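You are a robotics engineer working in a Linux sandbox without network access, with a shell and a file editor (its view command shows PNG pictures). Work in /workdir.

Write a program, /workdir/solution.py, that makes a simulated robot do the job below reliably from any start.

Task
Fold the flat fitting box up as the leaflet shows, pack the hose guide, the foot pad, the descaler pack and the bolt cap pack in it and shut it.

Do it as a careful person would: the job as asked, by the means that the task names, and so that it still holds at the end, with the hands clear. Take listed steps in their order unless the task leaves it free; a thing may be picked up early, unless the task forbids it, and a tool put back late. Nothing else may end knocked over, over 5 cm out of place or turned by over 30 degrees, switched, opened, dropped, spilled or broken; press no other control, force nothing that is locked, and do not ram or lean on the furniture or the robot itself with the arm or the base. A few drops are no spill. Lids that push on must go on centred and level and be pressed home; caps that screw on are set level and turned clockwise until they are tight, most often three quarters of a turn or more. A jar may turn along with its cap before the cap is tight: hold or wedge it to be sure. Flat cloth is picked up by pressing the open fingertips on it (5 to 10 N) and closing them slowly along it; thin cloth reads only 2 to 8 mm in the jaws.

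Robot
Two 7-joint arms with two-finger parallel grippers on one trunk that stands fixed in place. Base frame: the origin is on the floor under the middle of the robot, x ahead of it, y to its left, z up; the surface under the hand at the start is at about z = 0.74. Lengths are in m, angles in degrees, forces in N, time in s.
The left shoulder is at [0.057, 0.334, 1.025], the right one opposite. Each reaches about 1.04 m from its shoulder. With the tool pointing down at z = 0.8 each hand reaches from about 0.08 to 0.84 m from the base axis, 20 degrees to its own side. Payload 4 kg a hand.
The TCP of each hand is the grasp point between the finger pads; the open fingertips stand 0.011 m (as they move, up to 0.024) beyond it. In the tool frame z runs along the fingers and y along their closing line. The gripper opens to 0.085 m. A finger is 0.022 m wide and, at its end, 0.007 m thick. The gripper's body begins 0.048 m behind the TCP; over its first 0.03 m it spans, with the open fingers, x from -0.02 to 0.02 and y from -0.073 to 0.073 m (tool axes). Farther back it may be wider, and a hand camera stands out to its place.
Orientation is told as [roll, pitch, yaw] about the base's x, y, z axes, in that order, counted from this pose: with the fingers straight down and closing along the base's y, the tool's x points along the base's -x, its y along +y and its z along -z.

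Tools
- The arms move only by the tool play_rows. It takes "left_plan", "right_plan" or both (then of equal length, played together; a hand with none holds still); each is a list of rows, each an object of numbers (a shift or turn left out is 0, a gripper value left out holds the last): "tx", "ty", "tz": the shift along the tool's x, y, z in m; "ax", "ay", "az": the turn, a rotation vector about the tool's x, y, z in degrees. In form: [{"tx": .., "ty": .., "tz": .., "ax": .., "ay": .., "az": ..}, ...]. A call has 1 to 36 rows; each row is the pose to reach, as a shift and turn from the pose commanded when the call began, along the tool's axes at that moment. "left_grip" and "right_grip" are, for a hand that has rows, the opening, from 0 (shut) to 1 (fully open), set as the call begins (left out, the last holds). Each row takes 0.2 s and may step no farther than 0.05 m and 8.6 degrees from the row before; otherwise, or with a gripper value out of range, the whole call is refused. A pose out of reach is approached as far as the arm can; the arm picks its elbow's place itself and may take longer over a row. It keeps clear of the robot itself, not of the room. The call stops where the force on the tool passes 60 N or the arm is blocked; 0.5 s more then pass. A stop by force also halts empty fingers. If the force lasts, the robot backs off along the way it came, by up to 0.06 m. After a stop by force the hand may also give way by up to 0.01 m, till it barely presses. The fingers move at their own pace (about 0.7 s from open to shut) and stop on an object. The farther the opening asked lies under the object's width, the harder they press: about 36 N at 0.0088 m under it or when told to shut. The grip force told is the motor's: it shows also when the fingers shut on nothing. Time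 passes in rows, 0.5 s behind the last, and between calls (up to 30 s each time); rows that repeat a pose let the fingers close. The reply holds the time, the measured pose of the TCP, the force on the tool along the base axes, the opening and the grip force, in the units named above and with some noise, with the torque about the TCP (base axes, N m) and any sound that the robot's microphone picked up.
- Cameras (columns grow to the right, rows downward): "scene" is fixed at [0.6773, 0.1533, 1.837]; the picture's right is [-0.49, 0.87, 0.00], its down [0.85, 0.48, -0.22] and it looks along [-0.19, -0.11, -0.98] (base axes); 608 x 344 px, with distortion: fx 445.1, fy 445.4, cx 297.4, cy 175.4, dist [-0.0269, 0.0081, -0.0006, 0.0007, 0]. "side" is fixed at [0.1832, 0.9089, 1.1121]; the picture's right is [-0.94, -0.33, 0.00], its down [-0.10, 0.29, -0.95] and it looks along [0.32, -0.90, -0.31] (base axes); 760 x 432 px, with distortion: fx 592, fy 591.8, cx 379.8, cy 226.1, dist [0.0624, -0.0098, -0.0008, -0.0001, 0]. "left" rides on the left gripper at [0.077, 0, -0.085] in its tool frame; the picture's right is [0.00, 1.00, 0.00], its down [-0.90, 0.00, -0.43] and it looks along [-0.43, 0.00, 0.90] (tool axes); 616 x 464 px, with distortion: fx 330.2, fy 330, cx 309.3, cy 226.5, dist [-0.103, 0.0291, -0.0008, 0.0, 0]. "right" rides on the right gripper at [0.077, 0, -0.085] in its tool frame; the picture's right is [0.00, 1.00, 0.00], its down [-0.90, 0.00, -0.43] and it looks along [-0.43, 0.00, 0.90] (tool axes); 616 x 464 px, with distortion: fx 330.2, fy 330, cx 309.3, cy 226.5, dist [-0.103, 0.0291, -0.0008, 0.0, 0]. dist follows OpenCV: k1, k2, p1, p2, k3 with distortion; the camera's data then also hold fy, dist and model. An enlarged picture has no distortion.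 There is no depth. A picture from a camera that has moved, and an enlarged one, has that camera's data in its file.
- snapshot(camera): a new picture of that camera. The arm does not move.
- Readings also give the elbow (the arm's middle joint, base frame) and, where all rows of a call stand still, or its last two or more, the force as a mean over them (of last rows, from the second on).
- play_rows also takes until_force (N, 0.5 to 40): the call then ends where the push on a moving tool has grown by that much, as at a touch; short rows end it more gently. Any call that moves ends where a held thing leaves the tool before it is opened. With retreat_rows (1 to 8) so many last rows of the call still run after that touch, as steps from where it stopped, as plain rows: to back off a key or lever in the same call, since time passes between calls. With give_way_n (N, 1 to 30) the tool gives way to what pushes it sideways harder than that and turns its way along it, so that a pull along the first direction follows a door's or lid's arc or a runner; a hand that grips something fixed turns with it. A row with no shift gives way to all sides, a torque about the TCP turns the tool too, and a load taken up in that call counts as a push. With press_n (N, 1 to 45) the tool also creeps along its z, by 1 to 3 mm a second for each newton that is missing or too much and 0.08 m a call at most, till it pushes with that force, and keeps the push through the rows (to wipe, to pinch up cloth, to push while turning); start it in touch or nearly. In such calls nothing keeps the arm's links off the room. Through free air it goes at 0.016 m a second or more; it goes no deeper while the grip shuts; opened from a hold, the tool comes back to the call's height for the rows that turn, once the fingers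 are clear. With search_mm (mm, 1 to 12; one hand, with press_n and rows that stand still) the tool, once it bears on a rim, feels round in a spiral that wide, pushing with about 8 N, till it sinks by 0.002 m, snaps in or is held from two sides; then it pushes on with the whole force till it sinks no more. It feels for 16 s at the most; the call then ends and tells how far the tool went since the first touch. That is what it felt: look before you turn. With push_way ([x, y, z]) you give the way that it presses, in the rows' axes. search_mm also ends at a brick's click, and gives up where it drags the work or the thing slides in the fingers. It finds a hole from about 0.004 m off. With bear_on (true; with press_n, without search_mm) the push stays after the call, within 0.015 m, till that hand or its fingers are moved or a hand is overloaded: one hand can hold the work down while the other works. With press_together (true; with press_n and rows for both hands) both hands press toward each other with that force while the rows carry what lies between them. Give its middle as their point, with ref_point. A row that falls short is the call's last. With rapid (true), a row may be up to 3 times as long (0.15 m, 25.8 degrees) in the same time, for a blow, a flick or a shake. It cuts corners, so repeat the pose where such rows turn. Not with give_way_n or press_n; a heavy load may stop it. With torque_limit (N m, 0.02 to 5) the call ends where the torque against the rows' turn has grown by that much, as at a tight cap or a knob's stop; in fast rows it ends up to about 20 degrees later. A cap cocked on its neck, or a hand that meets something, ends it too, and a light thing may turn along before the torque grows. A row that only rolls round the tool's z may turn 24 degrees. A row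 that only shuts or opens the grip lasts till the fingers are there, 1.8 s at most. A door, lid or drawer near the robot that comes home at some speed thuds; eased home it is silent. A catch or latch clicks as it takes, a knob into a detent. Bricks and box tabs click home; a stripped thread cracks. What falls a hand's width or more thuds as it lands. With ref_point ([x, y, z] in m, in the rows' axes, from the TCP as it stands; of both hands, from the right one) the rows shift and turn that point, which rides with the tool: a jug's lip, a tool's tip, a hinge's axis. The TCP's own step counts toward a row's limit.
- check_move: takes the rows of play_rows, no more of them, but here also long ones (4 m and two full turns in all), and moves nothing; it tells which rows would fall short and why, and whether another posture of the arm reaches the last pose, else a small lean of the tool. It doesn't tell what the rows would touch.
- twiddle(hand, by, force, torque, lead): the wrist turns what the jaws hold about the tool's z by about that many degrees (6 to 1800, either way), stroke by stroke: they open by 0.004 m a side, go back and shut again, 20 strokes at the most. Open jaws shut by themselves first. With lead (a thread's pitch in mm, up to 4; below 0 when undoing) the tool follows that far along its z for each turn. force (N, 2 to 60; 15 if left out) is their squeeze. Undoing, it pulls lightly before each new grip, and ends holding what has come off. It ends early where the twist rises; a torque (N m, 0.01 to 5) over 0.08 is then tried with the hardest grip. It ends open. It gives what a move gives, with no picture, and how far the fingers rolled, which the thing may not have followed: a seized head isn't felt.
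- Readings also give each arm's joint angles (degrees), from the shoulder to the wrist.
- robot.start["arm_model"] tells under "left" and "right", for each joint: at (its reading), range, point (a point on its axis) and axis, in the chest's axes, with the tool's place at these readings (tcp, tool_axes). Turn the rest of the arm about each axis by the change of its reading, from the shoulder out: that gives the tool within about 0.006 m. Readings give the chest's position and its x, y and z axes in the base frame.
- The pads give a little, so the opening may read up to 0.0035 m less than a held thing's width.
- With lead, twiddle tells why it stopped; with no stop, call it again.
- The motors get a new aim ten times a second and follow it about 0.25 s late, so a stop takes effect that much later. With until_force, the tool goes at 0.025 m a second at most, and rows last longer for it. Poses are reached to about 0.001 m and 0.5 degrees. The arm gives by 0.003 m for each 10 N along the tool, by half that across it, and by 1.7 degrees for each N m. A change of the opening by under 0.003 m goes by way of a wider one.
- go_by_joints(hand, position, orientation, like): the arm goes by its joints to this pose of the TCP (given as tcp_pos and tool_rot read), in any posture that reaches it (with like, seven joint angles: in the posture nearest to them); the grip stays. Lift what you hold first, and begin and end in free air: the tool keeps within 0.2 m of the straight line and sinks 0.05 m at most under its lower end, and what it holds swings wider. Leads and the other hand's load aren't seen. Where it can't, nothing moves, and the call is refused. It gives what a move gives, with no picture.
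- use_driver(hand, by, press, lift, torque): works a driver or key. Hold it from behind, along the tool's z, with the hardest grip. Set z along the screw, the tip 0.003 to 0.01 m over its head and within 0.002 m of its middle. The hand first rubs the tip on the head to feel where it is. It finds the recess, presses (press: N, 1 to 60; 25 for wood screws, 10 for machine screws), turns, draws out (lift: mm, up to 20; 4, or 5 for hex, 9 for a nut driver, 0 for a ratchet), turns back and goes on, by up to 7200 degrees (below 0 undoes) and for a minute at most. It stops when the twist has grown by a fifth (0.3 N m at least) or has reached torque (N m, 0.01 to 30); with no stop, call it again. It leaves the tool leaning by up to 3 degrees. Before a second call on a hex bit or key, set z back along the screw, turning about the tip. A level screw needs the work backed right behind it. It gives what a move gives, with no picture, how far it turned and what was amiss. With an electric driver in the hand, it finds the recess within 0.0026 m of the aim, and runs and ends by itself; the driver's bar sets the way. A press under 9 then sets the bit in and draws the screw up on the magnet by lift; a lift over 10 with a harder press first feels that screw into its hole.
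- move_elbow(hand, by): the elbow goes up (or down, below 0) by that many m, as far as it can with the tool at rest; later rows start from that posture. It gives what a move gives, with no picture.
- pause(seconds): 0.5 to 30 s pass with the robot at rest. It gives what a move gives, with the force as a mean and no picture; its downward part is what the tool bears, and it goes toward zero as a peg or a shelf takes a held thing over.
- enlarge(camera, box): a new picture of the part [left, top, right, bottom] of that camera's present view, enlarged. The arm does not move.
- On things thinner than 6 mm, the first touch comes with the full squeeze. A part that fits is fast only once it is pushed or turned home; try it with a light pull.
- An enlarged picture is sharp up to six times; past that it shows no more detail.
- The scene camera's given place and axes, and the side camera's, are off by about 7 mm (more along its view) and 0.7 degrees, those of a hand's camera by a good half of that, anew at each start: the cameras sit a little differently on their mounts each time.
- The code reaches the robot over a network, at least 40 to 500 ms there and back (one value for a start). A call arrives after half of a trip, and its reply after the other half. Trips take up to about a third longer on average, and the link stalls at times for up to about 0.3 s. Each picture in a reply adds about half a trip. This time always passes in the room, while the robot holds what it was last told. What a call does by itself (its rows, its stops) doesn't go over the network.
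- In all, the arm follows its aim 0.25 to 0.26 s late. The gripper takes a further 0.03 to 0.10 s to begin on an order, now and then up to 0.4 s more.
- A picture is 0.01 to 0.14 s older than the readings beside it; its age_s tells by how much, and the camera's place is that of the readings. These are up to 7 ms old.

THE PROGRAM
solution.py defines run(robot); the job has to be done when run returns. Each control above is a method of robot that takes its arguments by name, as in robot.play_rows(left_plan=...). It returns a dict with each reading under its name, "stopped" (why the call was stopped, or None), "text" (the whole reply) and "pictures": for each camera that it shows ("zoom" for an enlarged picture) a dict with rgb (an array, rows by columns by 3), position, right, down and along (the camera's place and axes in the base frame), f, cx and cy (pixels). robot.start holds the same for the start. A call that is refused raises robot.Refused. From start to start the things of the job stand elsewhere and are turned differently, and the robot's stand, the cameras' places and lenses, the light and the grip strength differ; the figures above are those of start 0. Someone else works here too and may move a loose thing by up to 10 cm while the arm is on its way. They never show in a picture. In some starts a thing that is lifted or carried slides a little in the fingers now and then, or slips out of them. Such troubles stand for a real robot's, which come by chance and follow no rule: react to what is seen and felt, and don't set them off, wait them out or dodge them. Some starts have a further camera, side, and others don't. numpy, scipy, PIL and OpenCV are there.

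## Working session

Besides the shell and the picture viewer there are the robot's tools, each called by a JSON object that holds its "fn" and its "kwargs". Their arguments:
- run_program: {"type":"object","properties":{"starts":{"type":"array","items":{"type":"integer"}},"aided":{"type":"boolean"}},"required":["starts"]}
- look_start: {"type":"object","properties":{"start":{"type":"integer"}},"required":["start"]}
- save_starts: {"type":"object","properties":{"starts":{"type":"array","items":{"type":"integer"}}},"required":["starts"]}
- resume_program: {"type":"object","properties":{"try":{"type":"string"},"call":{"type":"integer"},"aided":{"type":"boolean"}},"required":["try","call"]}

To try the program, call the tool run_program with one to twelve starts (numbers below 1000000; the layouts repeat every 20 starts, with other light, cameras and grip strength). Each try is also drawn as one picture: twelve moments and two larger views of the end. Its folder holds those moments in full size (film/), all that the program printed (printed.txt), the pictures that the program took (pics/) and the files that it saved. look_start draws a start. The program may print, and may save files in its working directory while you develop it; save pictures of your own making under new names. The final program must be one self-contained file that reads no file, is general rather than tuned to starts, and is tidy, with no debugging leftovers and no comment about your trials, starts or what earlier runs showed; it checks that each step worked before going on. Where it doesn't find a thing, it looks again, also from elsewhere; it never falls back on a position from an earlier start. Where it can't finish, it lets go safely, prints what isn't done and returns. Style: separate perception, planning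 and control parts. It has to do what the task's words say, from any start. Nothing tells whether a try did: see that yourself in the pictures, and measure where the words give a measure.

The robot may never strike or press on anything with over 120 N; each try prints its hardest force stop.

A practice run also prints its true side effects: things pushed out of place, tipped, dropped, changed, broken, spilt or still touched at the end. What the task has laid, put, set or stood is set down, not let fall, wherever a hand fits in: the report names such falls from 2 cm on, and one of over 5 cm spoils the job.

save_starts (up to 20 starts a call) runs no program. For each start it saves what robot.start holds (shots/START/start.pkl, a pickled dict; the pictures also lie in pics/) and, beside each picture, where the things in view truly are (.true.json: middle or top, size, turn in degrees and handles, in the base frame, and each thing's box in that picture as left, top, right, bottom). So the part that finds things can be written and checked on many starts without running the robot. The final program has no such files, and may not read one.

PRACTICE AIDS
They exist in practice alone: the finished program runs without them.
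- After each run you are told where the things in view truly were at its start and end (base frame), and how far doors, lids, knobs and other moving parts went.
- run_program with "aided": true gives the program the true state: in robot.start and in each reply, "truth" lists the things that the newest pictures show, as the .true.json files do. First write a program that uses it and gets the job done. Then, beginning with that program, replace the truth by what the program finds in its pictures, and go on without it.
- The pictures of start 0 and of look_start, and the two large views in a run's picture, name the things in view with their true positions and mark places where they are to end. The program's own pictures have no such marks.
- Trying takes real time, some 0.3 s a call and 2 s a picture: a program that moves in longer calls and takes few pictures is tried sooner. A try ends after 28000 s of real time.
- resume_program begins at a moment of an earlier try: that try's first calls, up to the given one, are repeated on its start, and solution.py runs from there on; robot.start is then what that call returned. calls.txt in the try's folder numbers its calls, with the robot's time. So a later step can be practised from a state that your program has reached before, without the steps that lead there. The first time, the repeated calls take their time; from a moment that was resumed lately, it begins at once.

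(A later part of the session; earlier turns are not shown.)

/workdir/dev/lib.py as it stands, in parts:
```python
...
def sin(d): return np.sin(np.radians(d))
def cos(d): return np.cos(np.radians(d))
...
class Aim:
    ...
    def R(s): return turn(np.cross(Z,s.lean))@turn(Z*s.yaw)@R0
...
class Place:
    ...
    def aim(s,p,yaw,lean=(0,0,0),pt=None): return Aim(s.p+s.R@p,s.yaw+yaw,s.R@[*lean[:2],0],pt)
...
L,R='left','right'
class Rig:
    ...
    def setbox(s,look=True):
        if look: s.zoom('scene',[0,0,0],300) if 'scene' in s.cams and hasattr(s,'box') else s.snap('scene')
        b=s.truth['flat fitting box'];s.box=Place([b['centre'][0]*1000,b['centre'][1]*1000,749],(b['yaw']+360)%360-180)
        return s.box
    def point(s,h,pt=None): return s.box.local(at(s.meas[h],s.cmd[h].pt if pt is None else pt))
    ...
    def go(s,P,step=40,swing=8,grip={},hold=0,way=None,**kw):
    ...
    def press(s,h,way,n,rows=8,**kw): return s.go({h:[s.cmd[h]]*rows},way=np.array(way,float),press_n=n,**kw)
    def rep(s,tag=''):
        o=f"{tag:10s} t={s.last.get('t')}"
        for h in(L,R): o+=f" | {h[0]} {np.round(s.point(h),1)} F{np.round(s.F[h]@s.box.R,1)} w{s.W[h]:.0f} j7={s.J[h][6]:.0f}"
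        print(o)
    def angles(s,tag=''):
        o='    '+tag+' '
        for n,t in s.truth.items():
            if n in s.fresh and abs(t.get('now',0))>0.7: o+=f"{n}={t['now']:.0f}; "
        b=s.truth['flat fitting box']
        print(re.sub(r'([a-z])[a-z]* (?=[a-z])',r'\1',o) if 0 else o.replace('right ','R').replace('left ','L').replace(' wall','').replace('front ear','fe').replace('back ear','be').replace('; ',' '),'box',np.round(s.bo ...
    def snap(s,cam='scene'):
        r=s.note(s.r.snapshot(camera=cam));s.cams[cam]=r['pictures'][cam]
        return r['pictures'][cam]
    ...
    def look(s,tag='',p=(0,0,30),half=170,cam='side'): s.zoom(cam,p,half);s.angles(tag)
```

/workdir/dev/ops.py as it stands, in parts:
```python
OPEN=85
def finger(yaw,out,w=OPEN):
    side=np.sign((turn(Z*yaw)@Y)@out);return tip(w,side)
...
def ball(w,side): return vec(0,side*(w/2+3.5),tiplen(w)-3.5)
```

```bash
cd /workdir; ls; cat dev/lib.py
```

```text
__pycache__
dev
geo.py
last.sh
lay.py
lg.sh
mk.sh
mont.py
pics
runs
shots
solution.py
start0
import numpy as np, time, re, cv2
from scipy.spatial.transform import Rotation as Rot
np.set_printoptions(suppress=True,linewidth=200)
def print(*a):
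    with open('log.txt','a') as f: f.write(' '.join(str(x) for x in a)+'\n')
R0=np.diag([-1.,1,-1])
X,Y,Z=np.eye(3)
def vec(*a): return np.array(a,float)
def sin(d): return np.sin(np.radians(d))
def cos(d): return np.cos(np.radians(d))
def turn(v): return Rot.from_rotvec(np.array(v,float),degrees=True).as_matrix()
def frame(R,p):
    T=np.eye(4);T[:3,:3]=R;T[:3,3]=p;return T
def at(T,p): return np.asarray(p,float)@T[:3,:3].T+T[:3,3]
def tiplen(w): return 10.3+np.sqrt(57.5**2-(w/2-5.7)**2)-44
def tip(w=0,side=0,x=0): return vec(x,side*w/2,tiplen(w))
class Aim:
    def __init__(s,p,yaw,lean=(0,0,0),pt=None):
        s.p=np.array(p,float);s.yaw=float(yaw);s.lean=np.array([*lean[:2],0.]);s.pt=tip() if pt is None else np.array(pt,float)
    @property
    def R(s): return turn(np.cross(Z,s.lean))@turn(Z*s.yaw)@R0
    @property
    def T(s): R=s.R;return frame(R,s.p-R@s.pt)
    def about(s,pt): return Aim(at(s.T,pt),s.yaw,s.lean,pt)
    def plus(s,d): return Aim(s.p+d,s.yaw,s.lean,s.pt)
    def toward(s,o,k):
        a=s.about(o.pt);return Aim(a.p+(o.p-a.p)*k,a.yaw+(o.yaw-a.yaw)*k,a.lean+(o.lean-a.lean)*k,o.pt)
    @staticmethod
    def of(T,near,pt):
        up=-T[:3,2];h=np.hypot(*up[:2]);lean=vec(up[0],up[1],0)/max(h,1e-9)*np.degrees(np.arctan2(h,up[2]))
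        M=turn(np.cross(Z,lean)).T@T[:3,:3]@R0;yaw=np.degrees(np.arctan2(M[1,0],M[0,0]))
        return Aim(at(T,pt),near+(yaw-near+180)%360-180,lean,pt)
def gap(A,B):
    return np.linalg.norm(A[:3,3]-B[:3,3]),np.degrees(Rot.from_matrix(A[:3,:3].T@B[:3,:3]).magnitude())
class Place:
    def __init__(s,p,yaw): s.p=np.array(p,float);s.yaw=yaw;s.R=turn(Z*yaw)
    def aim(s,p,yaw,lean=(0,0,0),pt=None): return Aim(s.p+s.R@p,s.yaw+yaw,s.R@[*lean[:2],0],pt)
    def local(s,p): return (p-s.p)@s.R
    def world(s,p): return s.p+np.asarray(p,float)@s.R.T
L,R='left','right'
class Rig:
    def __init__(s,robot,yaws=None):
        s.r=robot;s.meas={};s.F={};s.W={};s.J={};s.truth={};s.fresh=set();s.note(robot.start)
        s.cmd={h:Aim.of(s.meas[h],(yaws or {}).get(h,0),tip()) for h in(L,R)};s.t0=time.time();s.cams=dict(robot.start.get('pictures',{}))
        for h in (L,R): s.resync(h)
    def note(s,r,pressed=False):
        if 'left_tcp_pos' in r:
            s.last=r
            for h in(L,R):
                s.meas[h]=frame(Rot.from_euler('xyz',r[h+'_tool_rot'],degrees=True).as_matrix()@R0,np.array(r[h+'_tcp_pos'])*1000)
                s.F[h]=np.array(r[h+'_wrist_force'] if pressed else r.get(h+'_mean force',r[h+'_wrist_force']));s.W[h]=r[h+'_gripper_width']*1000;s.J[h]=r[h+'_joint angles']
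            for l in r['text'].split('\n'):
                if not re.match(r'(left|right)[_ ]|t:|chest|stop',l): print('   >>',l[:200])
        if r.get('truth'):
            s.fresh=set()
            for t in r['truth']: n=t['name'].replace('flat fitting box ','');s.truth[n]=t;s.fresh.add(n)
        return r
    def setbox(s,look=True):
        if look: s.zoom('scene',[0,0,0],300) if 'scene' in s.cams and hasattr(s,'box') else s.snap('scene')
        b=s.truth['flat fitting box'];s.box=Place([b['centre'][0]*1000,b['centre'][1]*1000,749],(b['yaw']+360)%360-180)
        return s.box
    def point(s,h,pt=None): return s.box.local(at(s.meas[h],s.cmd[h].pt if pt is None else pt))
    def unloaded(s,h):
        T=s.meas[h].copy();f=T[:3,:3].T@s.F[h]
        if np.linalg.norm(f)>2: T[:3,3]-=T[:3,:3]@(f*0.62)
        return T
    def resync(s,h): s.cmd[h]=Aim.of(s.unloaded(h),s.cmd[h].yaw,s.cmd[h].pt)
    def go(s,P,step=40,swing=8,grip={},hold=0,way=None,**kw):
        P={h:(p if isinstance(p,list) else [p]) for h,p in P.items()}
        n=max(len(p) for p in P.values())
        for h in P: P[h]=[s.cmd[h]]+P[h]+[P[h][-1]]*(n-len(P[h]))
        rows={h:[] for h in P}
        for i in range(n):
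            k=1
            while True:
                seg={h:[P[h][i].toward(P[h][i+1],j/k) for j in range(k+1)] for h in P}
                over=max(max(d/step,a/swing) for h in P for d,a in(gap(A.T,B.T) for A,B in zip(seg[h],seg[h][1:])))
                if abs(P[list(P)[0]][i].yaw-P[list(P)[0]][i+1].yaw)/k>90 or any(abs(P[h][i].yaw-P[h][i+1].yaw)/k>90 for h in P): k+=1;continue
                if over<=1.001: break
                k=max(k+1,int(k*over))
            for h in P: rows[h]+=seg[h][1:]
        for h in P: rows[h]+=[rows[h][-1]]*hold
        N=len(rows[h])
        for a in range(0,N,36):
            args=dict(kw)
            for h in P:
                inv=np.linalg.inv(s.cmd[h].T);pl=[]
                for A in rows[h][a:a+36]:
                    D=inv@A.T;rv=Rot.from_matrix(D[:3,:3]).as_rotvec(degrees=True)
                    pl.append(dict(zip(('tx','ty','tz','ax','ay','az'),map(float,[*D[:3,3]/1000,*rv]))))
                args[h+'_plan']=pl
                if h in grip and a==0: args[h+'_grip']=float(min(1,grip[h]/85))
                if way is not None: args['push_way']=[float(v) for v in inv[:3,:3]@way]
            r=s.note(s.r.play_rows(**args),'press_n' in kw)
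            for h in P:
                prev=s.cmd[h];s.cmd[h]=rows[h][min(N,a+36)-1]
                m=re.search(r'row (\d+)',r['stopped'] or '')
                if m:
                    k=min(int(m.group(1))-1+a,N-1);s.cmd[h]=rows[h][k]
                if r['stopped'] and "on the row's line" in r['stopped']:
                    A=rows[h][k-1] if k>a else prev;B=rows[h][k];d=B.T[:3,3]-A.T[:3,3]
                    s.cmd[h]=A.toward(B,(s.meas[h][:3,3]-A.T[:3,3])@d/(d@d) if d@d>1e-3 else 1)
                elif r['stopped'] or 'give_way_n' in kw: s.resync(h)
                elif 'press_n' in kw: s.cmd[h]=s.cmd[h].plus(way*((s.unloaded(h)[:3,3]-s.cmd[h].T[:3,3])@way))
                elif hold and a+36>=N and np.linalg.norm(s.F[h])<1.5 and 2<gap(s.cmd[h].T,s.meas[h])[0]<=12: print('  resync',h,np.round(s.meas[h][:3,3]-s.cmd[h].T[:3,3],1));s.resync(h)
                elif gap(s.cmd[h].T,s.unloaded(h))[0]>12: print('  SHORT',h,gap(s.cmd[h].T,s.meas[h]),s.J[h]);s.resync(h)
            if r['stopped']: print('  STOP',r['stopped'][:150]);break
        return r
    def press(s,h,way,n,rows=8,**kw): return s.go({h:[s.cmd[h]]*rows},way=np.array(way,float),press_n=n,**kw)
    def rep(s,tag=''):
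        o=f"{tag:10s} t={s.last.get('t')}"
        for h in(L,R): o+=f" | {h[0]} {np.round(s.point(h),1)} F{np.round(s.F[h]@s.box.R,1)} w{s.W[h]:.0f} j7={s.J[h][6]:.0f}"
        print(o)
    def angles(s,tag=''):
        o='    '+tag+' '
        for n,t in s.truth.items():
            if n in s.fresh and abs(t.get('now',0))>0.7: o+=f"{n}={t['now']:.0f}; "
        b=s.truth['flat fitting box']
        print(re.sub(r'([a-z])[a-z]* (?=[a-z])',r'\1',o) if 0 else o.replace('right ','R').replace('left ','L').replace(' wall','').replace('front ear','fe').replace('back ear','be').replace('; ',' '),'box',np.round(s.box.local(np.array(b['centre'])*1000),1),round((b['yaw']-s.box.yaw)%360-180,1),b['tilt'])
    def snap(s,cam='scene'):
        r=s.note(s.r.snapshot(camera=cam));s.cams[cam]=r['pictures'][cam]
        return r['pictures'][cam]
    def zoom(s,cam,p,half=120):
        if cam not in s.cams: s.snap(cam)
        c=s.cams[cam]
        d=s.box.world(p)/1000-c['position'];z=d@c['along']
        x=c['cx']+c['f']*(d@c['right'])/z;y=c['cy']+c['f']*(d@c['down'])/z;r=c['f']*half/1000/z
        H,W=c['rgb'].shape[:2]
        rr=s.note(s.r.enlarge(camera=cam,box=[int(max(0,x-r)),int(max(0,y-r*H/W)),int(min(W,x+r)),int(min(H,y+r*H/W))]))
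        return rr['pictures']['zoom']
    def look(s,tag='',p=(0,0,30),half=170,cam='side'): s.zoom(cam,p,half);s.angles(tag)
```

```bash
cd /workdir; cat dev/ops.py; echo ------; cat dev/e1.py; echo ------; cat dev/e3.py; echo -----; cat mk.sh lg.sh last.sh
```

```text
OPEN=85
def finger(yaw,out,w=OPEN):
    side=np.sign((turn(Z*yaw)@Y)@out);return tip(w,side)
def hold_down(g,h,p,yaw,lean,force=42,w=0,z0=75):
    b=g.box;A=lambda z:b.aim([*p,z],yaw,lean,tip(w))
    lift=11*sin(np.linalg.norm(lean))
    g.go({h:A(z0)},grip={h:w});g.go({h:A(9+lift)},step=25,hold=1)
    g.press(h,-Z,force,rows=8 if force>30 else 10,bear_on=True);g.rep('hold');g.holder=(h,at(g.meas[h],tip(w)))
def follow(g):
    h,p=g.holder;q=at(g.meas[h],g.cmd[h].pt);g.box.p[:2]+=(q-p)[:2];g.holder=(h,q)
def let_go(g,h,z=90):
    g.go({h:g.cmd[h].plus(Z*35)},hold=1);g.resync(h);g.go({h:g.cmd[h].plus(Z*(z-20))})
def lift_edge(g,h,hinge,out,length,yaw,top=62,z0=75,n=13,rows=5):
    b=g.box;pt=finger(yaw,out);hinge=vec(*hinge,0)
    A=lambda r,z,a:b.aim(hinge+out*r+Z*z,yaw,out*a,pt)
    g.go({h:A(length+6,z0,3)},grip={h:OPEN},hold=2);g.go({h:A(length+6,4,3)},step=25,hold=1)
    g.press(h,-Z,3,rows=7);g.rep('down')
    g.press(h,-b.R@out,n,rows=12);g.rep('edge')
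    edge=(g.point(h)-hinge)@out;c=g.cmd[h]
    g.go({h:[c.plus(b.R@(-out*(length*(1-cos(a))+1.5*np.radians(a))+Z*length*sin(a))) for a in np.linspace(0,top,rows+1)[1:]]},step=50,hold=2);g.rep('lifted')
    g.look('lifted')
    g.go({h:[A(length-10,length,5),A(length+6,length-5,5),A(length+8,length+25,5)]},step=15,hold=2);g.look('sprung')
def tip_on(b,hinge,out,yaw,r,a,lean):
    e=out*cos(a)+Z*sin(a);n=out*sin(a)-Z*cos(a)
    return b.aim(hinge+e*r+n*5.5,yaw,out*lean,ball(0,-np.sign((turn(Z*yaw)@Y)@out)))
def fold(g,h,hinge,out,length,yaw,to,dwell=4,lean=8,**kw):
    b=g.box;lift_edge(g,h,hinge,out,length,yaw,**kw);hinge=vec(*hinge,1.5)
    g.go({h:b.aim(hinge+out*(length+18)+Z*(length+25),yaw,out*lean)},grip={h:0},hold=3)
    pt=ball(0,-np.sign((turn(Z*yaw)@Y)@out));lap=9
    def A(a,lap=lap):
        e=out*cos(a)+Z*sin(a);n=out*sin(a)-Z*cos(a)
        if a+lean<90: p=hinge+e*length+n*1.5+(out*cos(lean)-Z*sin(lean))*4-(out*sin(lean)+Z*cos(lean))*lap
        else: p=hinge+e*(length-lap)+n*5.5
        return b.aim(p,yaw,out*lean,pt)
    g.go({h:[A(22).plus(b.R@out*8)]},step=25)
    g.go({h:[A(a) for a in np.linspace(22,62,6)]},hold=1);g.rep('62');g.look('62')
    g.go({h:[A(a) for a in np.linspace(70,135,9)]},hold=1);a=135
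    for k in range(8):
        d=g.point(h,pt)-hinge;now=np.degrees(np.arctan2(d[2],d@out)+np.arcsin(5.5/np.hypot(d[2],d@out)))
        g.rep(f'cr{now:.0f}');g.look('')
        if now>to-1.5 or np.linalg.norm(g.F[h])>28: break
        a+=min(12,(to-now)*1.4);g.go({h:A(a)},hold=1)
    g.note(g.r.pause(seconds=dwell));g.rep('dwelt');g.look('held')
    g.go({h:[A(x) for x in(140,120,100,85)]+[A(75).plus(Z*45)]},hold=2);g.look('free')
def fold_ear(g,h,su,sv,to=150,side=84,dwell=3):
    b=g.box
    def A(a,r=43,dz=0):
        z=10+10*max(0,sin(a));piv=vec(su*(89+z/np.tan(np.radians(side))),sv*78,z)
        e=Y*sv*cos(a)-X*su*sin(a);n=X*su*cos(a)+Y*sv*sin(a)
        return b.aim(piv+e*r+n*(11*abs(cos(a))+6*abs(sin(a))+1.5)+Z*dz,0,Y*sv*15+X*su*3*cos(a))
    g.go({h:A(-55,dz=65)},grip={h:0},hold=2);g.go({h:A(-55)},step=25)
    g.go({h:[A(a) for a in np.linspace(-45,40,8)]},hold=2);g.rep('ear40');g.look('40')
    g.go({h:[A(a) for a in np.linspace(50,to,11)]},hold=2);g.rep('ear');g.note(g.r.pause(seconds=dwell));g.look('held')
    g.go({h:[A(to-25),A(to-50),A(to-65,dz=10),A(to-70,dz=60)]})
def ball(w,side): return vec(0,side*(w/2+3.5),tiplen(w)-3.5)
------
def run(robot):
    g=Rig(robot);g.setbox(False);b=g.box
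    g.go({R:b.aim([0,-50,120],0,-Y*35),L:b.aim([100,40,120],90)},grip={R:0})
    hold_down(g,R,(0,-45),0,-Y*35);b=g.setbox()
    fold(g,L,(89,35),X,53,90,159)
    g.go({L:b.aim([0,90,130],0,Y*35)},grip={L:0},hold=2);let_go(g,R)
    g.go({R:b.aim([-100,-50,120],-90)},hold=2);b=g.setbox()
    hold_down(g,L,(0,45),0,Y*35);b=g.setbox()
    fold(g,R,(-89,-35),-X,53,-90,159)
    g.go({R:b.aim([-100,-110,120],0,-Y*15)},grip={R:0});b=g.setbox()
    fold_ear(g,R,-1,-1,side=90);g.look('free');b=g.setbox(False)
    fold_ear(g,R,1,-1,side=90);g.look('free')
    g.go({R:b.aim([0,-90,130],0,-Y*35)},hold=2);let_go(g,L)
    g.go({L:b.aim([100,120,120],0,Y*15)},hold=2);b=g.setbox()
    hold_down(g,R,(0,-35),0,-Y*30,40);b=g.setbox()
    fold_ear(g,L,1,1,side=90);g.look('free');b=g.setbox(False)
    fold_ear(g,L,-1,1,side=90);g.look('free')
    g.go({L:b.aim([0,200,100],0)},grip={L:85});g.look('end')
------
def run(robot):
    g=Rig(robot);g.snap('side');b=g.setbox();g.angles('start')
    lk=lambda t:(g.rep(t),g.look(t,(0,80,40),130))
    w=46
    B=lambda v,z,al,w=w:b.aim([0,v,z],0,Y*al,ball(w,-1))
    g.go({L:B(200,100,25)},grip={L:w},hold=4)
    g.go({L:[B(190,60,20),B(165,58,20)]},hold=2);lk('behind')
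    def arc(cv,cz,r,a,al): return B(cv+r*cos(a)+5.5*sin(a),cz+r*sin(a)-5.5*cos(a),al)
    def on(f,d,al,r=38): return arc(81.5+53*cos(f)+6.9*cos(f+12),1.5+53*sin(f)+6.9*sin(f+12),r,d,al)
    g.go({L:[on(f,f+38,20) for f in(35,50,65,80,88)]},hold=2);lk('88')
    for f,d,al in((90,145,15),(88,165,10),(87,180,10),(87,195,8),(88,210,4),(89,222,0)):
        g.go({L:on(f,d,al)},hold=2);lk(f'{f},{d}')
-----
#!/bin/bash
cd /workdir; cat dev/lib.py dev/ops.py dev/$1.py > solution.py; python3 -m py_compile solution.py
#!/bin/bash
d=$(ls -d /workdir/runs/*/ | tail -1); echo $d; grep -v "^down\|^edge\|^hold\|resync" $d/log.txt | sed 's/ j7=[0-9]*//g; s/  */ /g; s/\[ /[/g' | cut -c1-${1:-140}; tail -1 $d/calls.txt
#!/bin/bash
d=$(ls -d /workdir/runs/*/ | tail -1); echo $d; cat $d/log.txt | cut -c1-220
cd $d/pics; f=$(ls *.png | grep -v ^000_ ); [ -n "$f" ] && python3 /workdir/mont.py /workdir/pics/m.png ${1:-3} ${2:-600} $f
```

```bash
cd /workdir; ls runs | tail -5; ls runs/027_start0 runs/027_start0/pics | tail -20; cat mont.py; tail -5 runs/027_start0/calls.txt
```

```text
023_start0
024_start0
025_start0
026_start0
027_start0
105_zoom.json
105_zoom.png
111_zoom.json
111_zoom.png
115_zoom.json
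115_zoom.png
120_zoom.json
120_zoom.png
124_zoom.json
124_zoom.png
126_zoom.json
126_zoom.png
131_zoom.json
131_zoom.png
135_zoom.json
135_zoom.png
137_zoom.json
137_zoom.png
139_zoom.json
139_zoom.png
import sys,cv2,numpy as np
def mont(files,out,cols=3,w=None,rot=False):
    ims=[cv2.imread(f) for f in files]
    if rot: ims=[i[::-1,::-1].copy() for i in ims]
    W=w or max(i.shape[1] for i in ims)
    ims=[cv2.resize(i,(W,int(i.shape[0]*W/i.shape[1])),interpolation=cv2.INTER_AREA if W<i.shape[1] else cv2.INTER_CUBIC) for i in ims]
    H=max(i.shape[0] for i in ims)
    for i,f in zip(ims,files): cv2.putText(i,f.split('/')[-1],(4,14),0,0.5,(0,255,255),1)
    ims=[np.pad(i,((0,H-i.shape[0]),(0,0),(0,0))) for i in ims]
    while len(ims)%cols: ims.append(np.zeros_like(ims[0]))
    cv2.imwrite(out,np.vstack([np.hstack(ims[r:r+cols]) for r in range(0,len(ims),cols)]))
if __name__=='__main__':
    a=sys.argv[1:]
    rot='-r' in a
    a=[x for x in a if x!='-r']
    mont(a[3:],a[0],int(a[1]),int(a[2]) or None,rot)
111 159.8 s enlarge
112 161.5 s play_rows
113 161.6 s enlarge
114 163.6 s play_rows
115 163.7 s enlarge
```

View /workdir/start0/pics/000_scene.png

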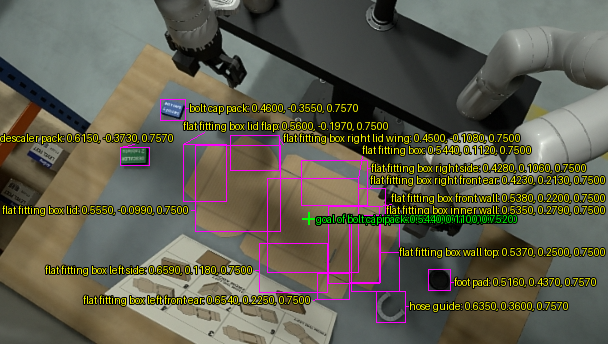

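View /workdir/runs/027_start0/pics/139_zoom.png

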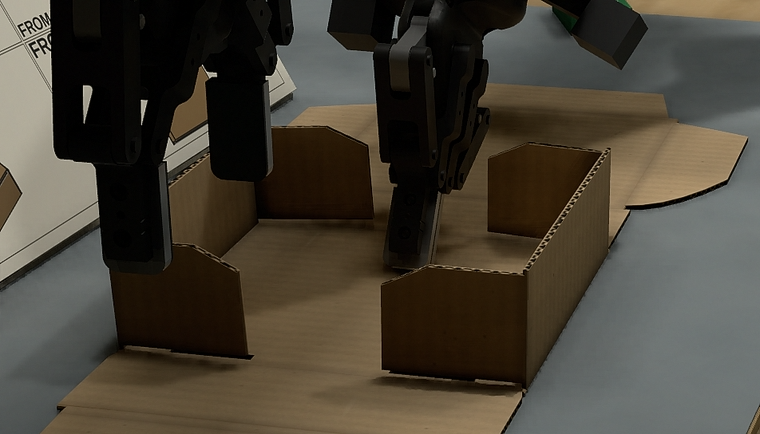

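```bash
cd /workdir; ls dev; cat dev/e2.py; for r in 023 024 025; do echo == $r; cat runs/${r}_start0/log.txt | sed 's/ j7=[0-9]*//g; s/  */ /g; s/\[ /[/g' | cut -c1-150; done
```

```text
e1.py
e2.py
e3.py
e4.py
lib.py
ops.py
def run(robot):
    g=Rig(robot);g.setbox()
    r=g.go(left=g.T([0,40,60],roll=-25),right=g.T([0,-220,60]),lg=0,rg=0)
    r=g.go(left=g.T([0,40,7],roll=-25),step=0.02)
    g.bear('left',35);g.rep('bear')
    def probe(roll,pitch,w=0):
        T=g.T([0,-220,0],roll=roll,pitch=pitch,w=w)
        pts=np.array([[sx*11,sy*(w/2+7),tiplen(w/1000)*1000] for sx in(-1,1) for sy in(-1,1)])/1000
        low=((T[:3,:3]@pts.T).T+T[:3,3])[:,2].min()
        g.go(right=g.by('right',[0,0,(0.752-low)*1000+20],T),rg=w)
        g.go(right=g.by('right',[0,0,-17]),step=0.01)
        g.go(right=[g.cmd['right']]*8,press_n=4,push_way=g.way('right',[0,0,-1]))
        T=g.meas['right'];low=((T[:3,:3]@pts.T).T+T[:3,3])[:,2].min()
        g.rep(f'{roll},{pitch},{w}: low {1000*(low-0.752):.2f}')
        if roll==pitch==0 and w==0:
            g.go(right=g.by('right',[0,-12,0]),step=0.001,press_n=5,push_way=g.way('right',[0,0,-1]));g.rep('slide');print(g.last['right_wrist_force'])
        g.go(right=g.by('right',[0,0,20]))
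    for a in [(0,0),(0,-10),(0,-25),(0,-45),(10,0),(25,0),(45,0),(60,0),(70,0),(30,-30)]: probe(*a)
    for a in [(0,0,85),(20,0,85),(40,0,85),(0,0,50),(0,0,20)]: probe(*a)
== 023
 start Rbe=85 Lbe=84 Rside=82 Lside=80 Rfe=84 Lfe=85 box [0. 0. 1.] 0.0 0
 resync left [-1.1 1.3 -1.1]
down t=153.0 | l [-0.4 197.4 0.8] F[-1. -0.5 3.2] w85 | r [0.2 -35.5 3.2] F[-6.1 -7. 38.5] w0
edge t=156.1 | l [-0.1 191.8 0.6] F[-0.5 13.1 3.9] w86 | r [0.5 -35.5 3.3] F[-5.4 -6.7 40.1] w0
[0. 183.35565987 -1.72979082]
lifted t=158.1 | l [0.1 181.4 32. ] F[-0.5 11.7 4.1] w86 | r [0.6 -35.8 3.5] F[-5.7 -6.3 39.1] w0
 lifted Rbe=85 Lbe=84 Rside=82 inner=18 top=18 Rfe=84 Lfe=85 box [1. -0.1 1. ] 0.0 0
hooked t=159.9 | l [0.6 170.7 43.9] F[-3.5 12. 10.2] w86 | r [0.9 -36. 3.5] F[-5.3 -6.9 39.2] w0
 hooked Rbe=85 Lbe=84 Rside=82 inner=36 top=17 Rfe=84 Lfe=85 box [2. -0.2 1. ] 0.0 0
90 t=162.0 | l [0.5 80.6 92.6] F[0.9 1.4 2.2] w85 | r [1.1 -36. 3.5] F[-4.9 -5.9 38.8] w0
 90 Rbe=85 Lbe=84 Rside=82 Lside=80 inner=52 top=19 Rfe=84 front=58 box [2. -0.2 1. ] 0.0 0
free t=164.1 | l [-1.2 209. 71.2] F[-0.2 0.3 -0.2] w85 | r [1.5 -35.7 3.5] F[-4.6 -6.1 39.4] w0
 free Rbe=85 Lbe=84 Rside=82 Lside=80 inner=25 top=7 Rfe=84 front=26 box [2. -0.2 1. ] 0.0 0
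 SHORT left (np.float64(17.935224400861973), np.float64(3.1400539820202065)) [-34.2, 56.1, -66.2, 96.4, 43.1, 53.8, 133.2]
90 t=167.2 | l [0.6 100. 82.3] F[-4.1 22.8 27.5] w14 | r [2.6 -36.9 3.4] F[-3.1 -6.3 38.4] w0
 90 Rbe=85 Lbe=84 Rside=82 inner=37 top=19 Rfe=84 Lfe=85 front=51 box [2.9 -1.3 1. ] 0.0 0
 SHORT left (np.float64(23.650792601970046), np.float64(0.8121016886056222)) [-36.4, 57.4, -68.4, 96.8, 42.0, 52.4, 134.9]
80,69 t=168.6 | l [0.7 91.6 89.6] F[0.1 18.9 32.2] w15 | r [2.6 -37.1 3.4] F[-2.8 -6.8 38.4] w0
 80,69 Rbe=85 Lbe=84 Rside=82 inner=27 top=15 Rfe=84 Lfe=85 front=62 box [2.9 -1.3 1. ] 0.0 0
 SHORT left (np.float64(25.099799622452448), np.float64(0.4896124812328923)) [-35.0, 56.9, -68.2, 96.4, 41.8, 52.6, 134.0]
75,69 t=169.9 | l [0.7 82.2 93.1] F[0.6 15.4 39.3] w15 | r [2.8 -37.2 3.4] F[-2.7 -6.7 38.3] w0
 75,69 Rbe=85 Lbe=84 Rside=82 inner=20 top=13 Rfe=86 Lfe=85 front=72 box [2.9 -1.3 1. ] 0.0 0
 SHORT left (np.float64(27.924244363304737), np.float64(0.29988352056498724)) [-34.2, 56.7, -68.1, 96.1, 41.8, 52.7, 133.5]
70,67 t=171.2 | l [0.9 77.1 94. ] F[-0.4 12.7 43. ] w15 | r [2.8 -37.2 3.4] F[-2.9 -6.3 38.4] w0
 70,67 Rbe=85 Lbe=84 Rside=82 inner=17 top=11 Rfe=87 Lfe=86 front=77 box [2.9 -1.3 1. ] 0.0 0
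 SHORT left (np.float64(31.68713300165893), np.float64(1.4317805425683534)) [-33.8, 57.1, -68.5, 96.0, 41.5, 51.9, 133.4]
65,64 t=172.6 | l [0.9 67. 95.8] F[0.1 5.6 50.5] w15 | r [2.8 -37.3 3.4] F[-2.5 -6.3 38.2] w0
 65,64 Rbe=85 Lbe=84 Rside=82 inner=9 top=7 Rfe=89 Lfe=89 front=88 box [2.9 -1.3 1. ] 0.0 0
 SHORT left (np.float64(34.67137723110741), np.float64(0.3317413324360803)) [-32.1, 56.4, -67.7, 95.5, 41.8, 52.5, 132.3]
60,61 t=173.9 | l [0.9 62.2 95.6] F[1.2 3.4 53.7] w15 | r [2.8 -37.2 3.4] F[-3.4 -7.2 39.2] w0
 60,61 Rbe=85 Lbe=84 Rside=81 inner=7 top=6 Rfe=101 Lfe=99 front=92 box [2.9 -1.3 1. ] 0.0 0
== 024
 start inner=25 Rbe=85 Lbe=84 top=7 Rside=82 Lside=80 front=26 Rfe=84 box [0. 0. 1.] 0.0 0
behind t=167.8 | l [-1.1 159.8 23.4] F[0.4 -0. -0.5] w0 | r [-0.3 -35.1 3.6] F[-4.1 -5.1 39. ] w0
 behind inner=26 Rbe=85 Lbe=84 top=7 Rside=82 Lside=80 front=25 Rfe=84 box [0.1 1. 1. ] 1.0 0
90 t=169.9 | l [0.5 87.2 67.9] F[0.1 1.6 -0.1] w0 | r [-0.1 -35. 3.6] F[-3.7 -5. 38.4] w0
 90 inner=27 Rbe=85 Lbe=84 top=9 Rside=82 front=86 Rfe=89 Lfe=88 box [0.1 1. 1. ] 1.0 0
80,69 t=171.2 | l [0.9 80.9 67.7] F[-0.2 3.2 1.5] w0 | r [-0. -35. 3.6] F[-3.9 -5.4 38.6] w0
 80,69 inner=27 Rbe=85 Lbe=84 top=9 Rside=81 front=91 Rfe=96 Lfe=95 box [0.1 1. 1. ] 1.0 0
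75,69 t=172.6 | l [0.7 78. 67.3] F[-0.9 5.9 2.2] w0 | r [0.1 -35. 3.6] F[-4. -5.1 38.6] w0
 75,69 inner=27 Rbe=85 Lbe=84 top=11 Rside=81 front=94 Rfe=116 Lfe=109 box [0.1 1. 1. ] 1.0 0
70,67 t=173.9 | l [0.8 73.5 66.2] F[-1.5 7.2 4.7] w0 | r [0.1 -35. 3.6] F[-3.6 -5. 38.7] w0
 70,67 inner=28 Rbe=85 Lbe=84 top=14 Rside=80 front=97 Rfe=142 Lfe=127 box [0.1 1. 1. ] 1.0 0
65,64 t=175.2 | l [1.1 67.3 65.1] F[-1.2 5.9 6. ] w0 | r [0.2 -35.1 3.5] F[-3.3 -5. 38.6] w0
 65,64 inner=28 Rbe=85 Lbe=84 top=14 Rside=72 front=103 Rfe=148 Lfe=140 box [0.1 1. 1. ] 1.0 0
60,61 t=176.5 | l [1.1 62.8 63.5] F[-2.6 7.7 9.2] w0 | r [0.3 -35.2 3.5] F[-3. -5.1 38.5] w0
 60,61 inner=28 Rbe=85 Lbe=84 top=17 Rside=68 front=106 Rfe=152 Lfe=151 box [0.1 1. 1. ] 1.0 0
55,57 t=177.9 | l [1.3 58.6 61.5] F[-4.9 9.8 14.4] w0 | r [0.3 -35.2 3.5] F[-3.2 -4.9 37.8] w0
 55,57 inner=29 Rbe=85 Lbe=84 top=20 Rside=63 front=110 Rfe=154 Lfe=154 box [0.1 1. 1. ] 1.0 0
== 025
 start inner=25 Rbe=85 Lbe=84 top=7 Rside=82 Lside=80 front=26 Rfe=84 box [0. 0. 1.] 0.0 0
behind t=167.6 | l [0.7 164.7 57.1] F[0.3 0.1 -0.3] w46 | r [-0.3 -35.1 3.6] F[-4. -4.9 38.9] w0
 behind inner=26 Rbe=85 Lbe=84 top=7 Rside=82 Lside=80 front=28 Lfe=85 box [0.1 1. 1. ] 1.0 0
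 resync left [1.1 -0. -1.7]
88 t=170.5 | l [1.1 64.1 93.4] F[0.1 0.9 0.4] w46 | r [-0. -34.9 3.6] F[-3.8 -4.6 38.6] w0
 88 inner=35 Rbe=85 Lbe=84 top=12 Rside=82 front=85 Rfe=89 Lfe=88 box [0.1 1. 1. ] 1.0 0
90,145 t=171.8 | l [0.2 51.9 87.2] F[0.9 0.9 1. ] w46 | r [-0. -34.9 3.6] F[-3.9 -5.6 38.8] w0
 90,145 inner=41 Rbe=85 Lbe=84 top=14 Rside=82 front=91 Rfe=92 Lfe=92 box [0.1 1. 1. ] 1.0 0
88,165 t=173.1 | l [0.3 46.2 77.6] F[0.2 0.1 3.2] w47 | r [-0.1 -34.9 3.6] F[-3.7 -4.6 38.3] w0
 88,165 inner=52 Rbe=85 Lbe=84 top=18 Rside=81 front=91 Rfe=94 Lfe=93 box [0.1 1. 1. ] 1.0 0
87,180 t=174.4 | l [0.5 43.7 68.2] F[-0.4 -0.2 3.5] w47 | r [-0.1 -34.9 3.6] F[-3.3 -4.5 38.4] w0
 87,180 inner=65 Rbe=85 Lbe=84 top=21 Rside=81 front=91 Rfe=94 Lfe=93 box [0.1 1. 1. ] 1.0 0
87,195 t=175.8 | l [0.5 44.1 59.8] F[-0.6 0.4 6.2] w47 | r [-0. -34.8 3.6] F[-3.2 -4.5 38.2] w0
 87,195 inner=81 Rbe=85 Lbe=84 top=19 Rside=81 front=91 Rfe=94 Lfe=93 box [0.1 1. 1. ] 1.0 0
88,210 t=177.1 | l [0.3 42.5 53.1] F[-1.1 -2.1 11.8] w48 | r [0. -34.8 3.6] F[-2.9 -4.5 37.8] w0
 88,210 inner=95 Rbe=85 Lbe=84 top=16 Rside=81 front=89 Rfe=90 Lfe=89 box [0.1 1. 1. ] 1.0 0
89,222 t=178.4 | l [0.5 42.7 47.2] F[-2.3 -6. 13.8] w48 | r [0.1 -34.7 3.6] F[-2.9 -3.8 39. ] w0
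 89,222 inner=102 Rbe=85 Lbe=84 top=17 Rside=82 front=89 Rfe=89 Lfe=89 box [0.1 1. 1. ] 1.0 0
```

```bash
cd /workdir; cat dev/e4.py; cat >> dev/ops.py <<'E'
def lift_front(g,h=L,u=0):
    b=g.box;pt=finger(0,Y)
    A=lambda v,z,a:b.aim([u,v,z],0,Y*a,pt)
    g.go({h:A(197.5,60,5)},grip={h:OPEN},hold=2);g.go({h:A(197.5,4,5)},step=25,hold=1)
    g.press(h,-Z,3,rows=7);g.rep('down')
    g.press(h,-b.R@Y,13,rows=12);g.rep('edge')
    edge=g.point(h)[1];d=edge-191.5
    g.go({h:[A(edge-8-z*z/104-0.06*z,z,5) for z in(4,10,17,24,30)]},hold=2);g.rep('lifted');g.look('lifted',(0,80,40),130)
    g.go({h:[A(169+d,33,12),A(166+d,35,20),A(163+d,38,28)]},hold=1);g.rep('hooked')
    g.go({h:[A(81.5+d+90*cos(a),1.5+90*sin(a),28) for a in np.linspace(32,90,7)]},hold=2);g.rep('90');g.look('90',(0,80,40),130)
    g.go({h:[A(120,90,28),A(170,75,25),A(210,70,25)]},step=25,hold=2);g.look('free',(0,80,40),130)
E
cat > dev/e3.py <<'E'
def run(robot):
    g=Rig(robot);g.snap('side');b=g.setbox();g.angles('start')
    lk=lambda t:(g.rep(t),g.look(t,(0,80,40),130))
    lift_front(g)
    w=46
    B=lambda v,z,al,w=w:b.aim([0,v,z],0,Y*al,ball(w,-1))
    g.go({L:B(200,100,25)},grip={L:w},hold=4)
    g.go({L:[B(190,60,20),B(165,58,20)]},hold=2);lk('behind')
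    def arc(cv,cz,r,a,al): return B(cv+r*cos(a)+5.5*sin(a),cz+r*sin(a)-5.5*cos(a),al)
    def on(f,d,al,r=38): return arc(81.5+53*cos(f)+6.9*cos(f+12),1.5+53*sin(f)+6.9*sin(f+12),r,d,al)
    g.go({L:[on(f,f+38,20) for f in(35,50,65,80,88)]},hold=2);lk('88')
    for f,d,al in((90,145,15),(88,165,10),(87,180,10),(87,195,8),(88,210,4),(89,222,0)):
        g.go({L:on(f,d,al)},hold=2);lk(f'{f},{d}')
E
./mk.sh e3
```

```text
def run(robot):
    g=Rig(robot,{R:-90});g.snap('side');b=g.setbox()
    g.go({R:g.cmd[R].plus(Z*40)});g.go({R:b.aim([-100,-110,120],0,-Y*15)},grip={R:0});b=g.setbox()
    fold_ear(g,R,-1,-1);g.look('free');b=g.setbox(False)
    fold_ear(g,R,1,-1);g.look('free')
    g.go({R:b.aim([0,-90,130],0,-Y*35)});let_go(g,L)
    g.go({L:b.aim([100,120,120],0,Y*15)});b=g.setbox()
    hold_down(g,R,(0,-35),0,-Y*30,20);b=g.setbox()
    fold_ear(g,L,1,1);g.look('free');b=g.setbox(False)
    fold_ear(g,L,-1,1);g.look('free')
    g.go({L:b.aim([0,200,100],0)},grip={L:85});g.look('end')
```

{"fn": "resume_program", "kwargs": {"try": "027_start0", "call": 114, "aided": true}}

```text
start 0: the program ran to its end; ended at 194 s after 30 calls; force stops 0; side effects: fitbox is still touched; fitbox inner is still touched; picture: runs/028_start0/film.png
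truly, at the start (base frame, m): flat fitting box middle [0.544, 0.112, 0.75], turned -177.0 degrees; hose guide middle [0.635, 0.36, 0.757], turned -113.0 degrees; flat fitting box inside top [0.544, 0.11, 0.752], turned -177.0 degrees; foot pad middle [0.516, 0.437, 0.757], turned 99.0 degrees; descaler pack middle [0.615, -0.373, 0.757], turned -59.0 degrees; bolt cap pack middle [0.46, -0.355, 0.757], turned 102.0 degrees; flat fitting box inner wall middle [0.535, 0.279, 0.75], turned to -0.0 degrees (shut 90.0, open 0.0); flat fitting box wall top middle [0.537, 0.25, 0.75], turned to -0.0 degrees (shut 90.0, open 0.0); flat fitting box right front ear middle [0.423, 0.213, 0.75], turned to -0.0 degrees (shut 90.0, open 0.0); flat fitting box front wall middle [0.538, 0.22, 0.75], turned to -0.0 degrees (shut 90.0, open 0.0); flat fitting box right side middle [0.428, 0.106, 0.75], turned to -0.0 degrees (shut 90.0, open 0.0); flat fitting box left front ear middle [0.654, 0.225, 0.75], turned to -0.0 degrees (shut 90.0, open 0.0); flat fitting box right lid wing middle [0.45, -0.108, 0.75], turned to 0.0 degrees (shut 90.0, open 0.0); flat fitting box left side middle [0.659, 0.118, 0.75], turned to -0.0 degrees (shut 90.0, open 0.0); flat fitting box lid flap middle [0.56, -0.197, 0.75], turned to 0.0 degrees (shut 90.0, open 0.0); flat fitting box lid middle [0.555, -0.099, 0.75], turned to 0.0 degrees (shut 90.0, open 0.0)
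truly, at the end (base frame, m): flat fitting box middle [0.554, 0.118, 0.75], turned -174.0 degrees; hose guide middle [0.635, 0.36, 0.757], turned -113.0 degrees; flat fitting box inside top [0.554, 0.116, 0.752], turned -174.0 degrees; foot pad middle [0.516, 0.437, 0.757], turned 99.0 degrees; descaler pack middle [0.616, -0.373, 0.757], turned -60.0 degrees; bolt cap pack middle [0.461, -0.355, 0.757], turned 102.0 degrees; flat fitting box wall top middle [0.545, 0.2, 0.807], turned to 15.1 degrees (shut 90.0, open 0.0); flat fitting box inner wall middle [0.547, 0.179, 0.793], turned to 117.9 degrees (shut 90.0, open 0.0); flat fitting box front wall middle [0.545, 0.2, 0.777], turned to 88.6 degrees (shut 90.0, open 0.0); flat fitting box back wall middle [0.566, 0.01, 0.751], turned to 0.3 degrees (shut 90.0, open 0.0); flat fitting box right back ear middle [0.503, 0.031, 0.778], turned to 85.3 degrees (shut 90.0, open 0.0); flat fitting box right front ear middle [0.486, 0.19, 0.778], turned to 89.5 degrees (shut 90.0, open 0.0); flat fitting box left front ear middle [0.606, 0.203, 0.779], turned to 89.5 degrees (shut 90.0, open 0.0); flat fitting box left back ear middle [0.624, 0.044, 0.778], turned to 84.8 degrees (shut 90.0, open 0.0); fitting box kit board middle [0.638, 0.048, 0.744], turned -87.0 degrees; flat fitting box right side middle [0.465, 0.108, 0.777], turned to 88.7 degrees (shut 90.0, open 0.0)
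truly, parts that move: flat fitting box inner wall turns from 90 (shut) to 0 (open) degrees: -0 at the start, -0 to 117.9 on the way, 117.9 at the end; flat fitting box wall top turns from 90 (shut) to 0 (open) degrees: -0 at the start, -0 to 16.9 on the way, 15.1 at the end; flat fitting box right front ear turns from 90 (shut) to 0 (open) degrees: -0 at the start, -76.5 to 152.8 on the way, 89.5 at the end; flat fitting box front wall turns from 90 (shut) to 0 (open) degrees: -0 at the start, -0.2 to 90.5 on the way, 88.6 at the end; flat fitting box right side turns from 90 (shut) to 0 (open) degrees: -0 at the start, -0 to 160.4 on the way, 88.7 at the end; flat fitting box left front ear turns from 90 (shut) to 0 (open) degrees: -0 at the start, -78.7 to 148.8 on the way, 89.5 at the end; flat fitting box right lid wing turns from 90 (shut) to 0 (open) degrees: 0 at the start, 0 to 0 on the way, 0 at the end; flat fitting box left side turns from 90 (shut) to 0 (open) degrees: -0 at the start, -0 to 161.1 on the way, 87.1 at the end
```

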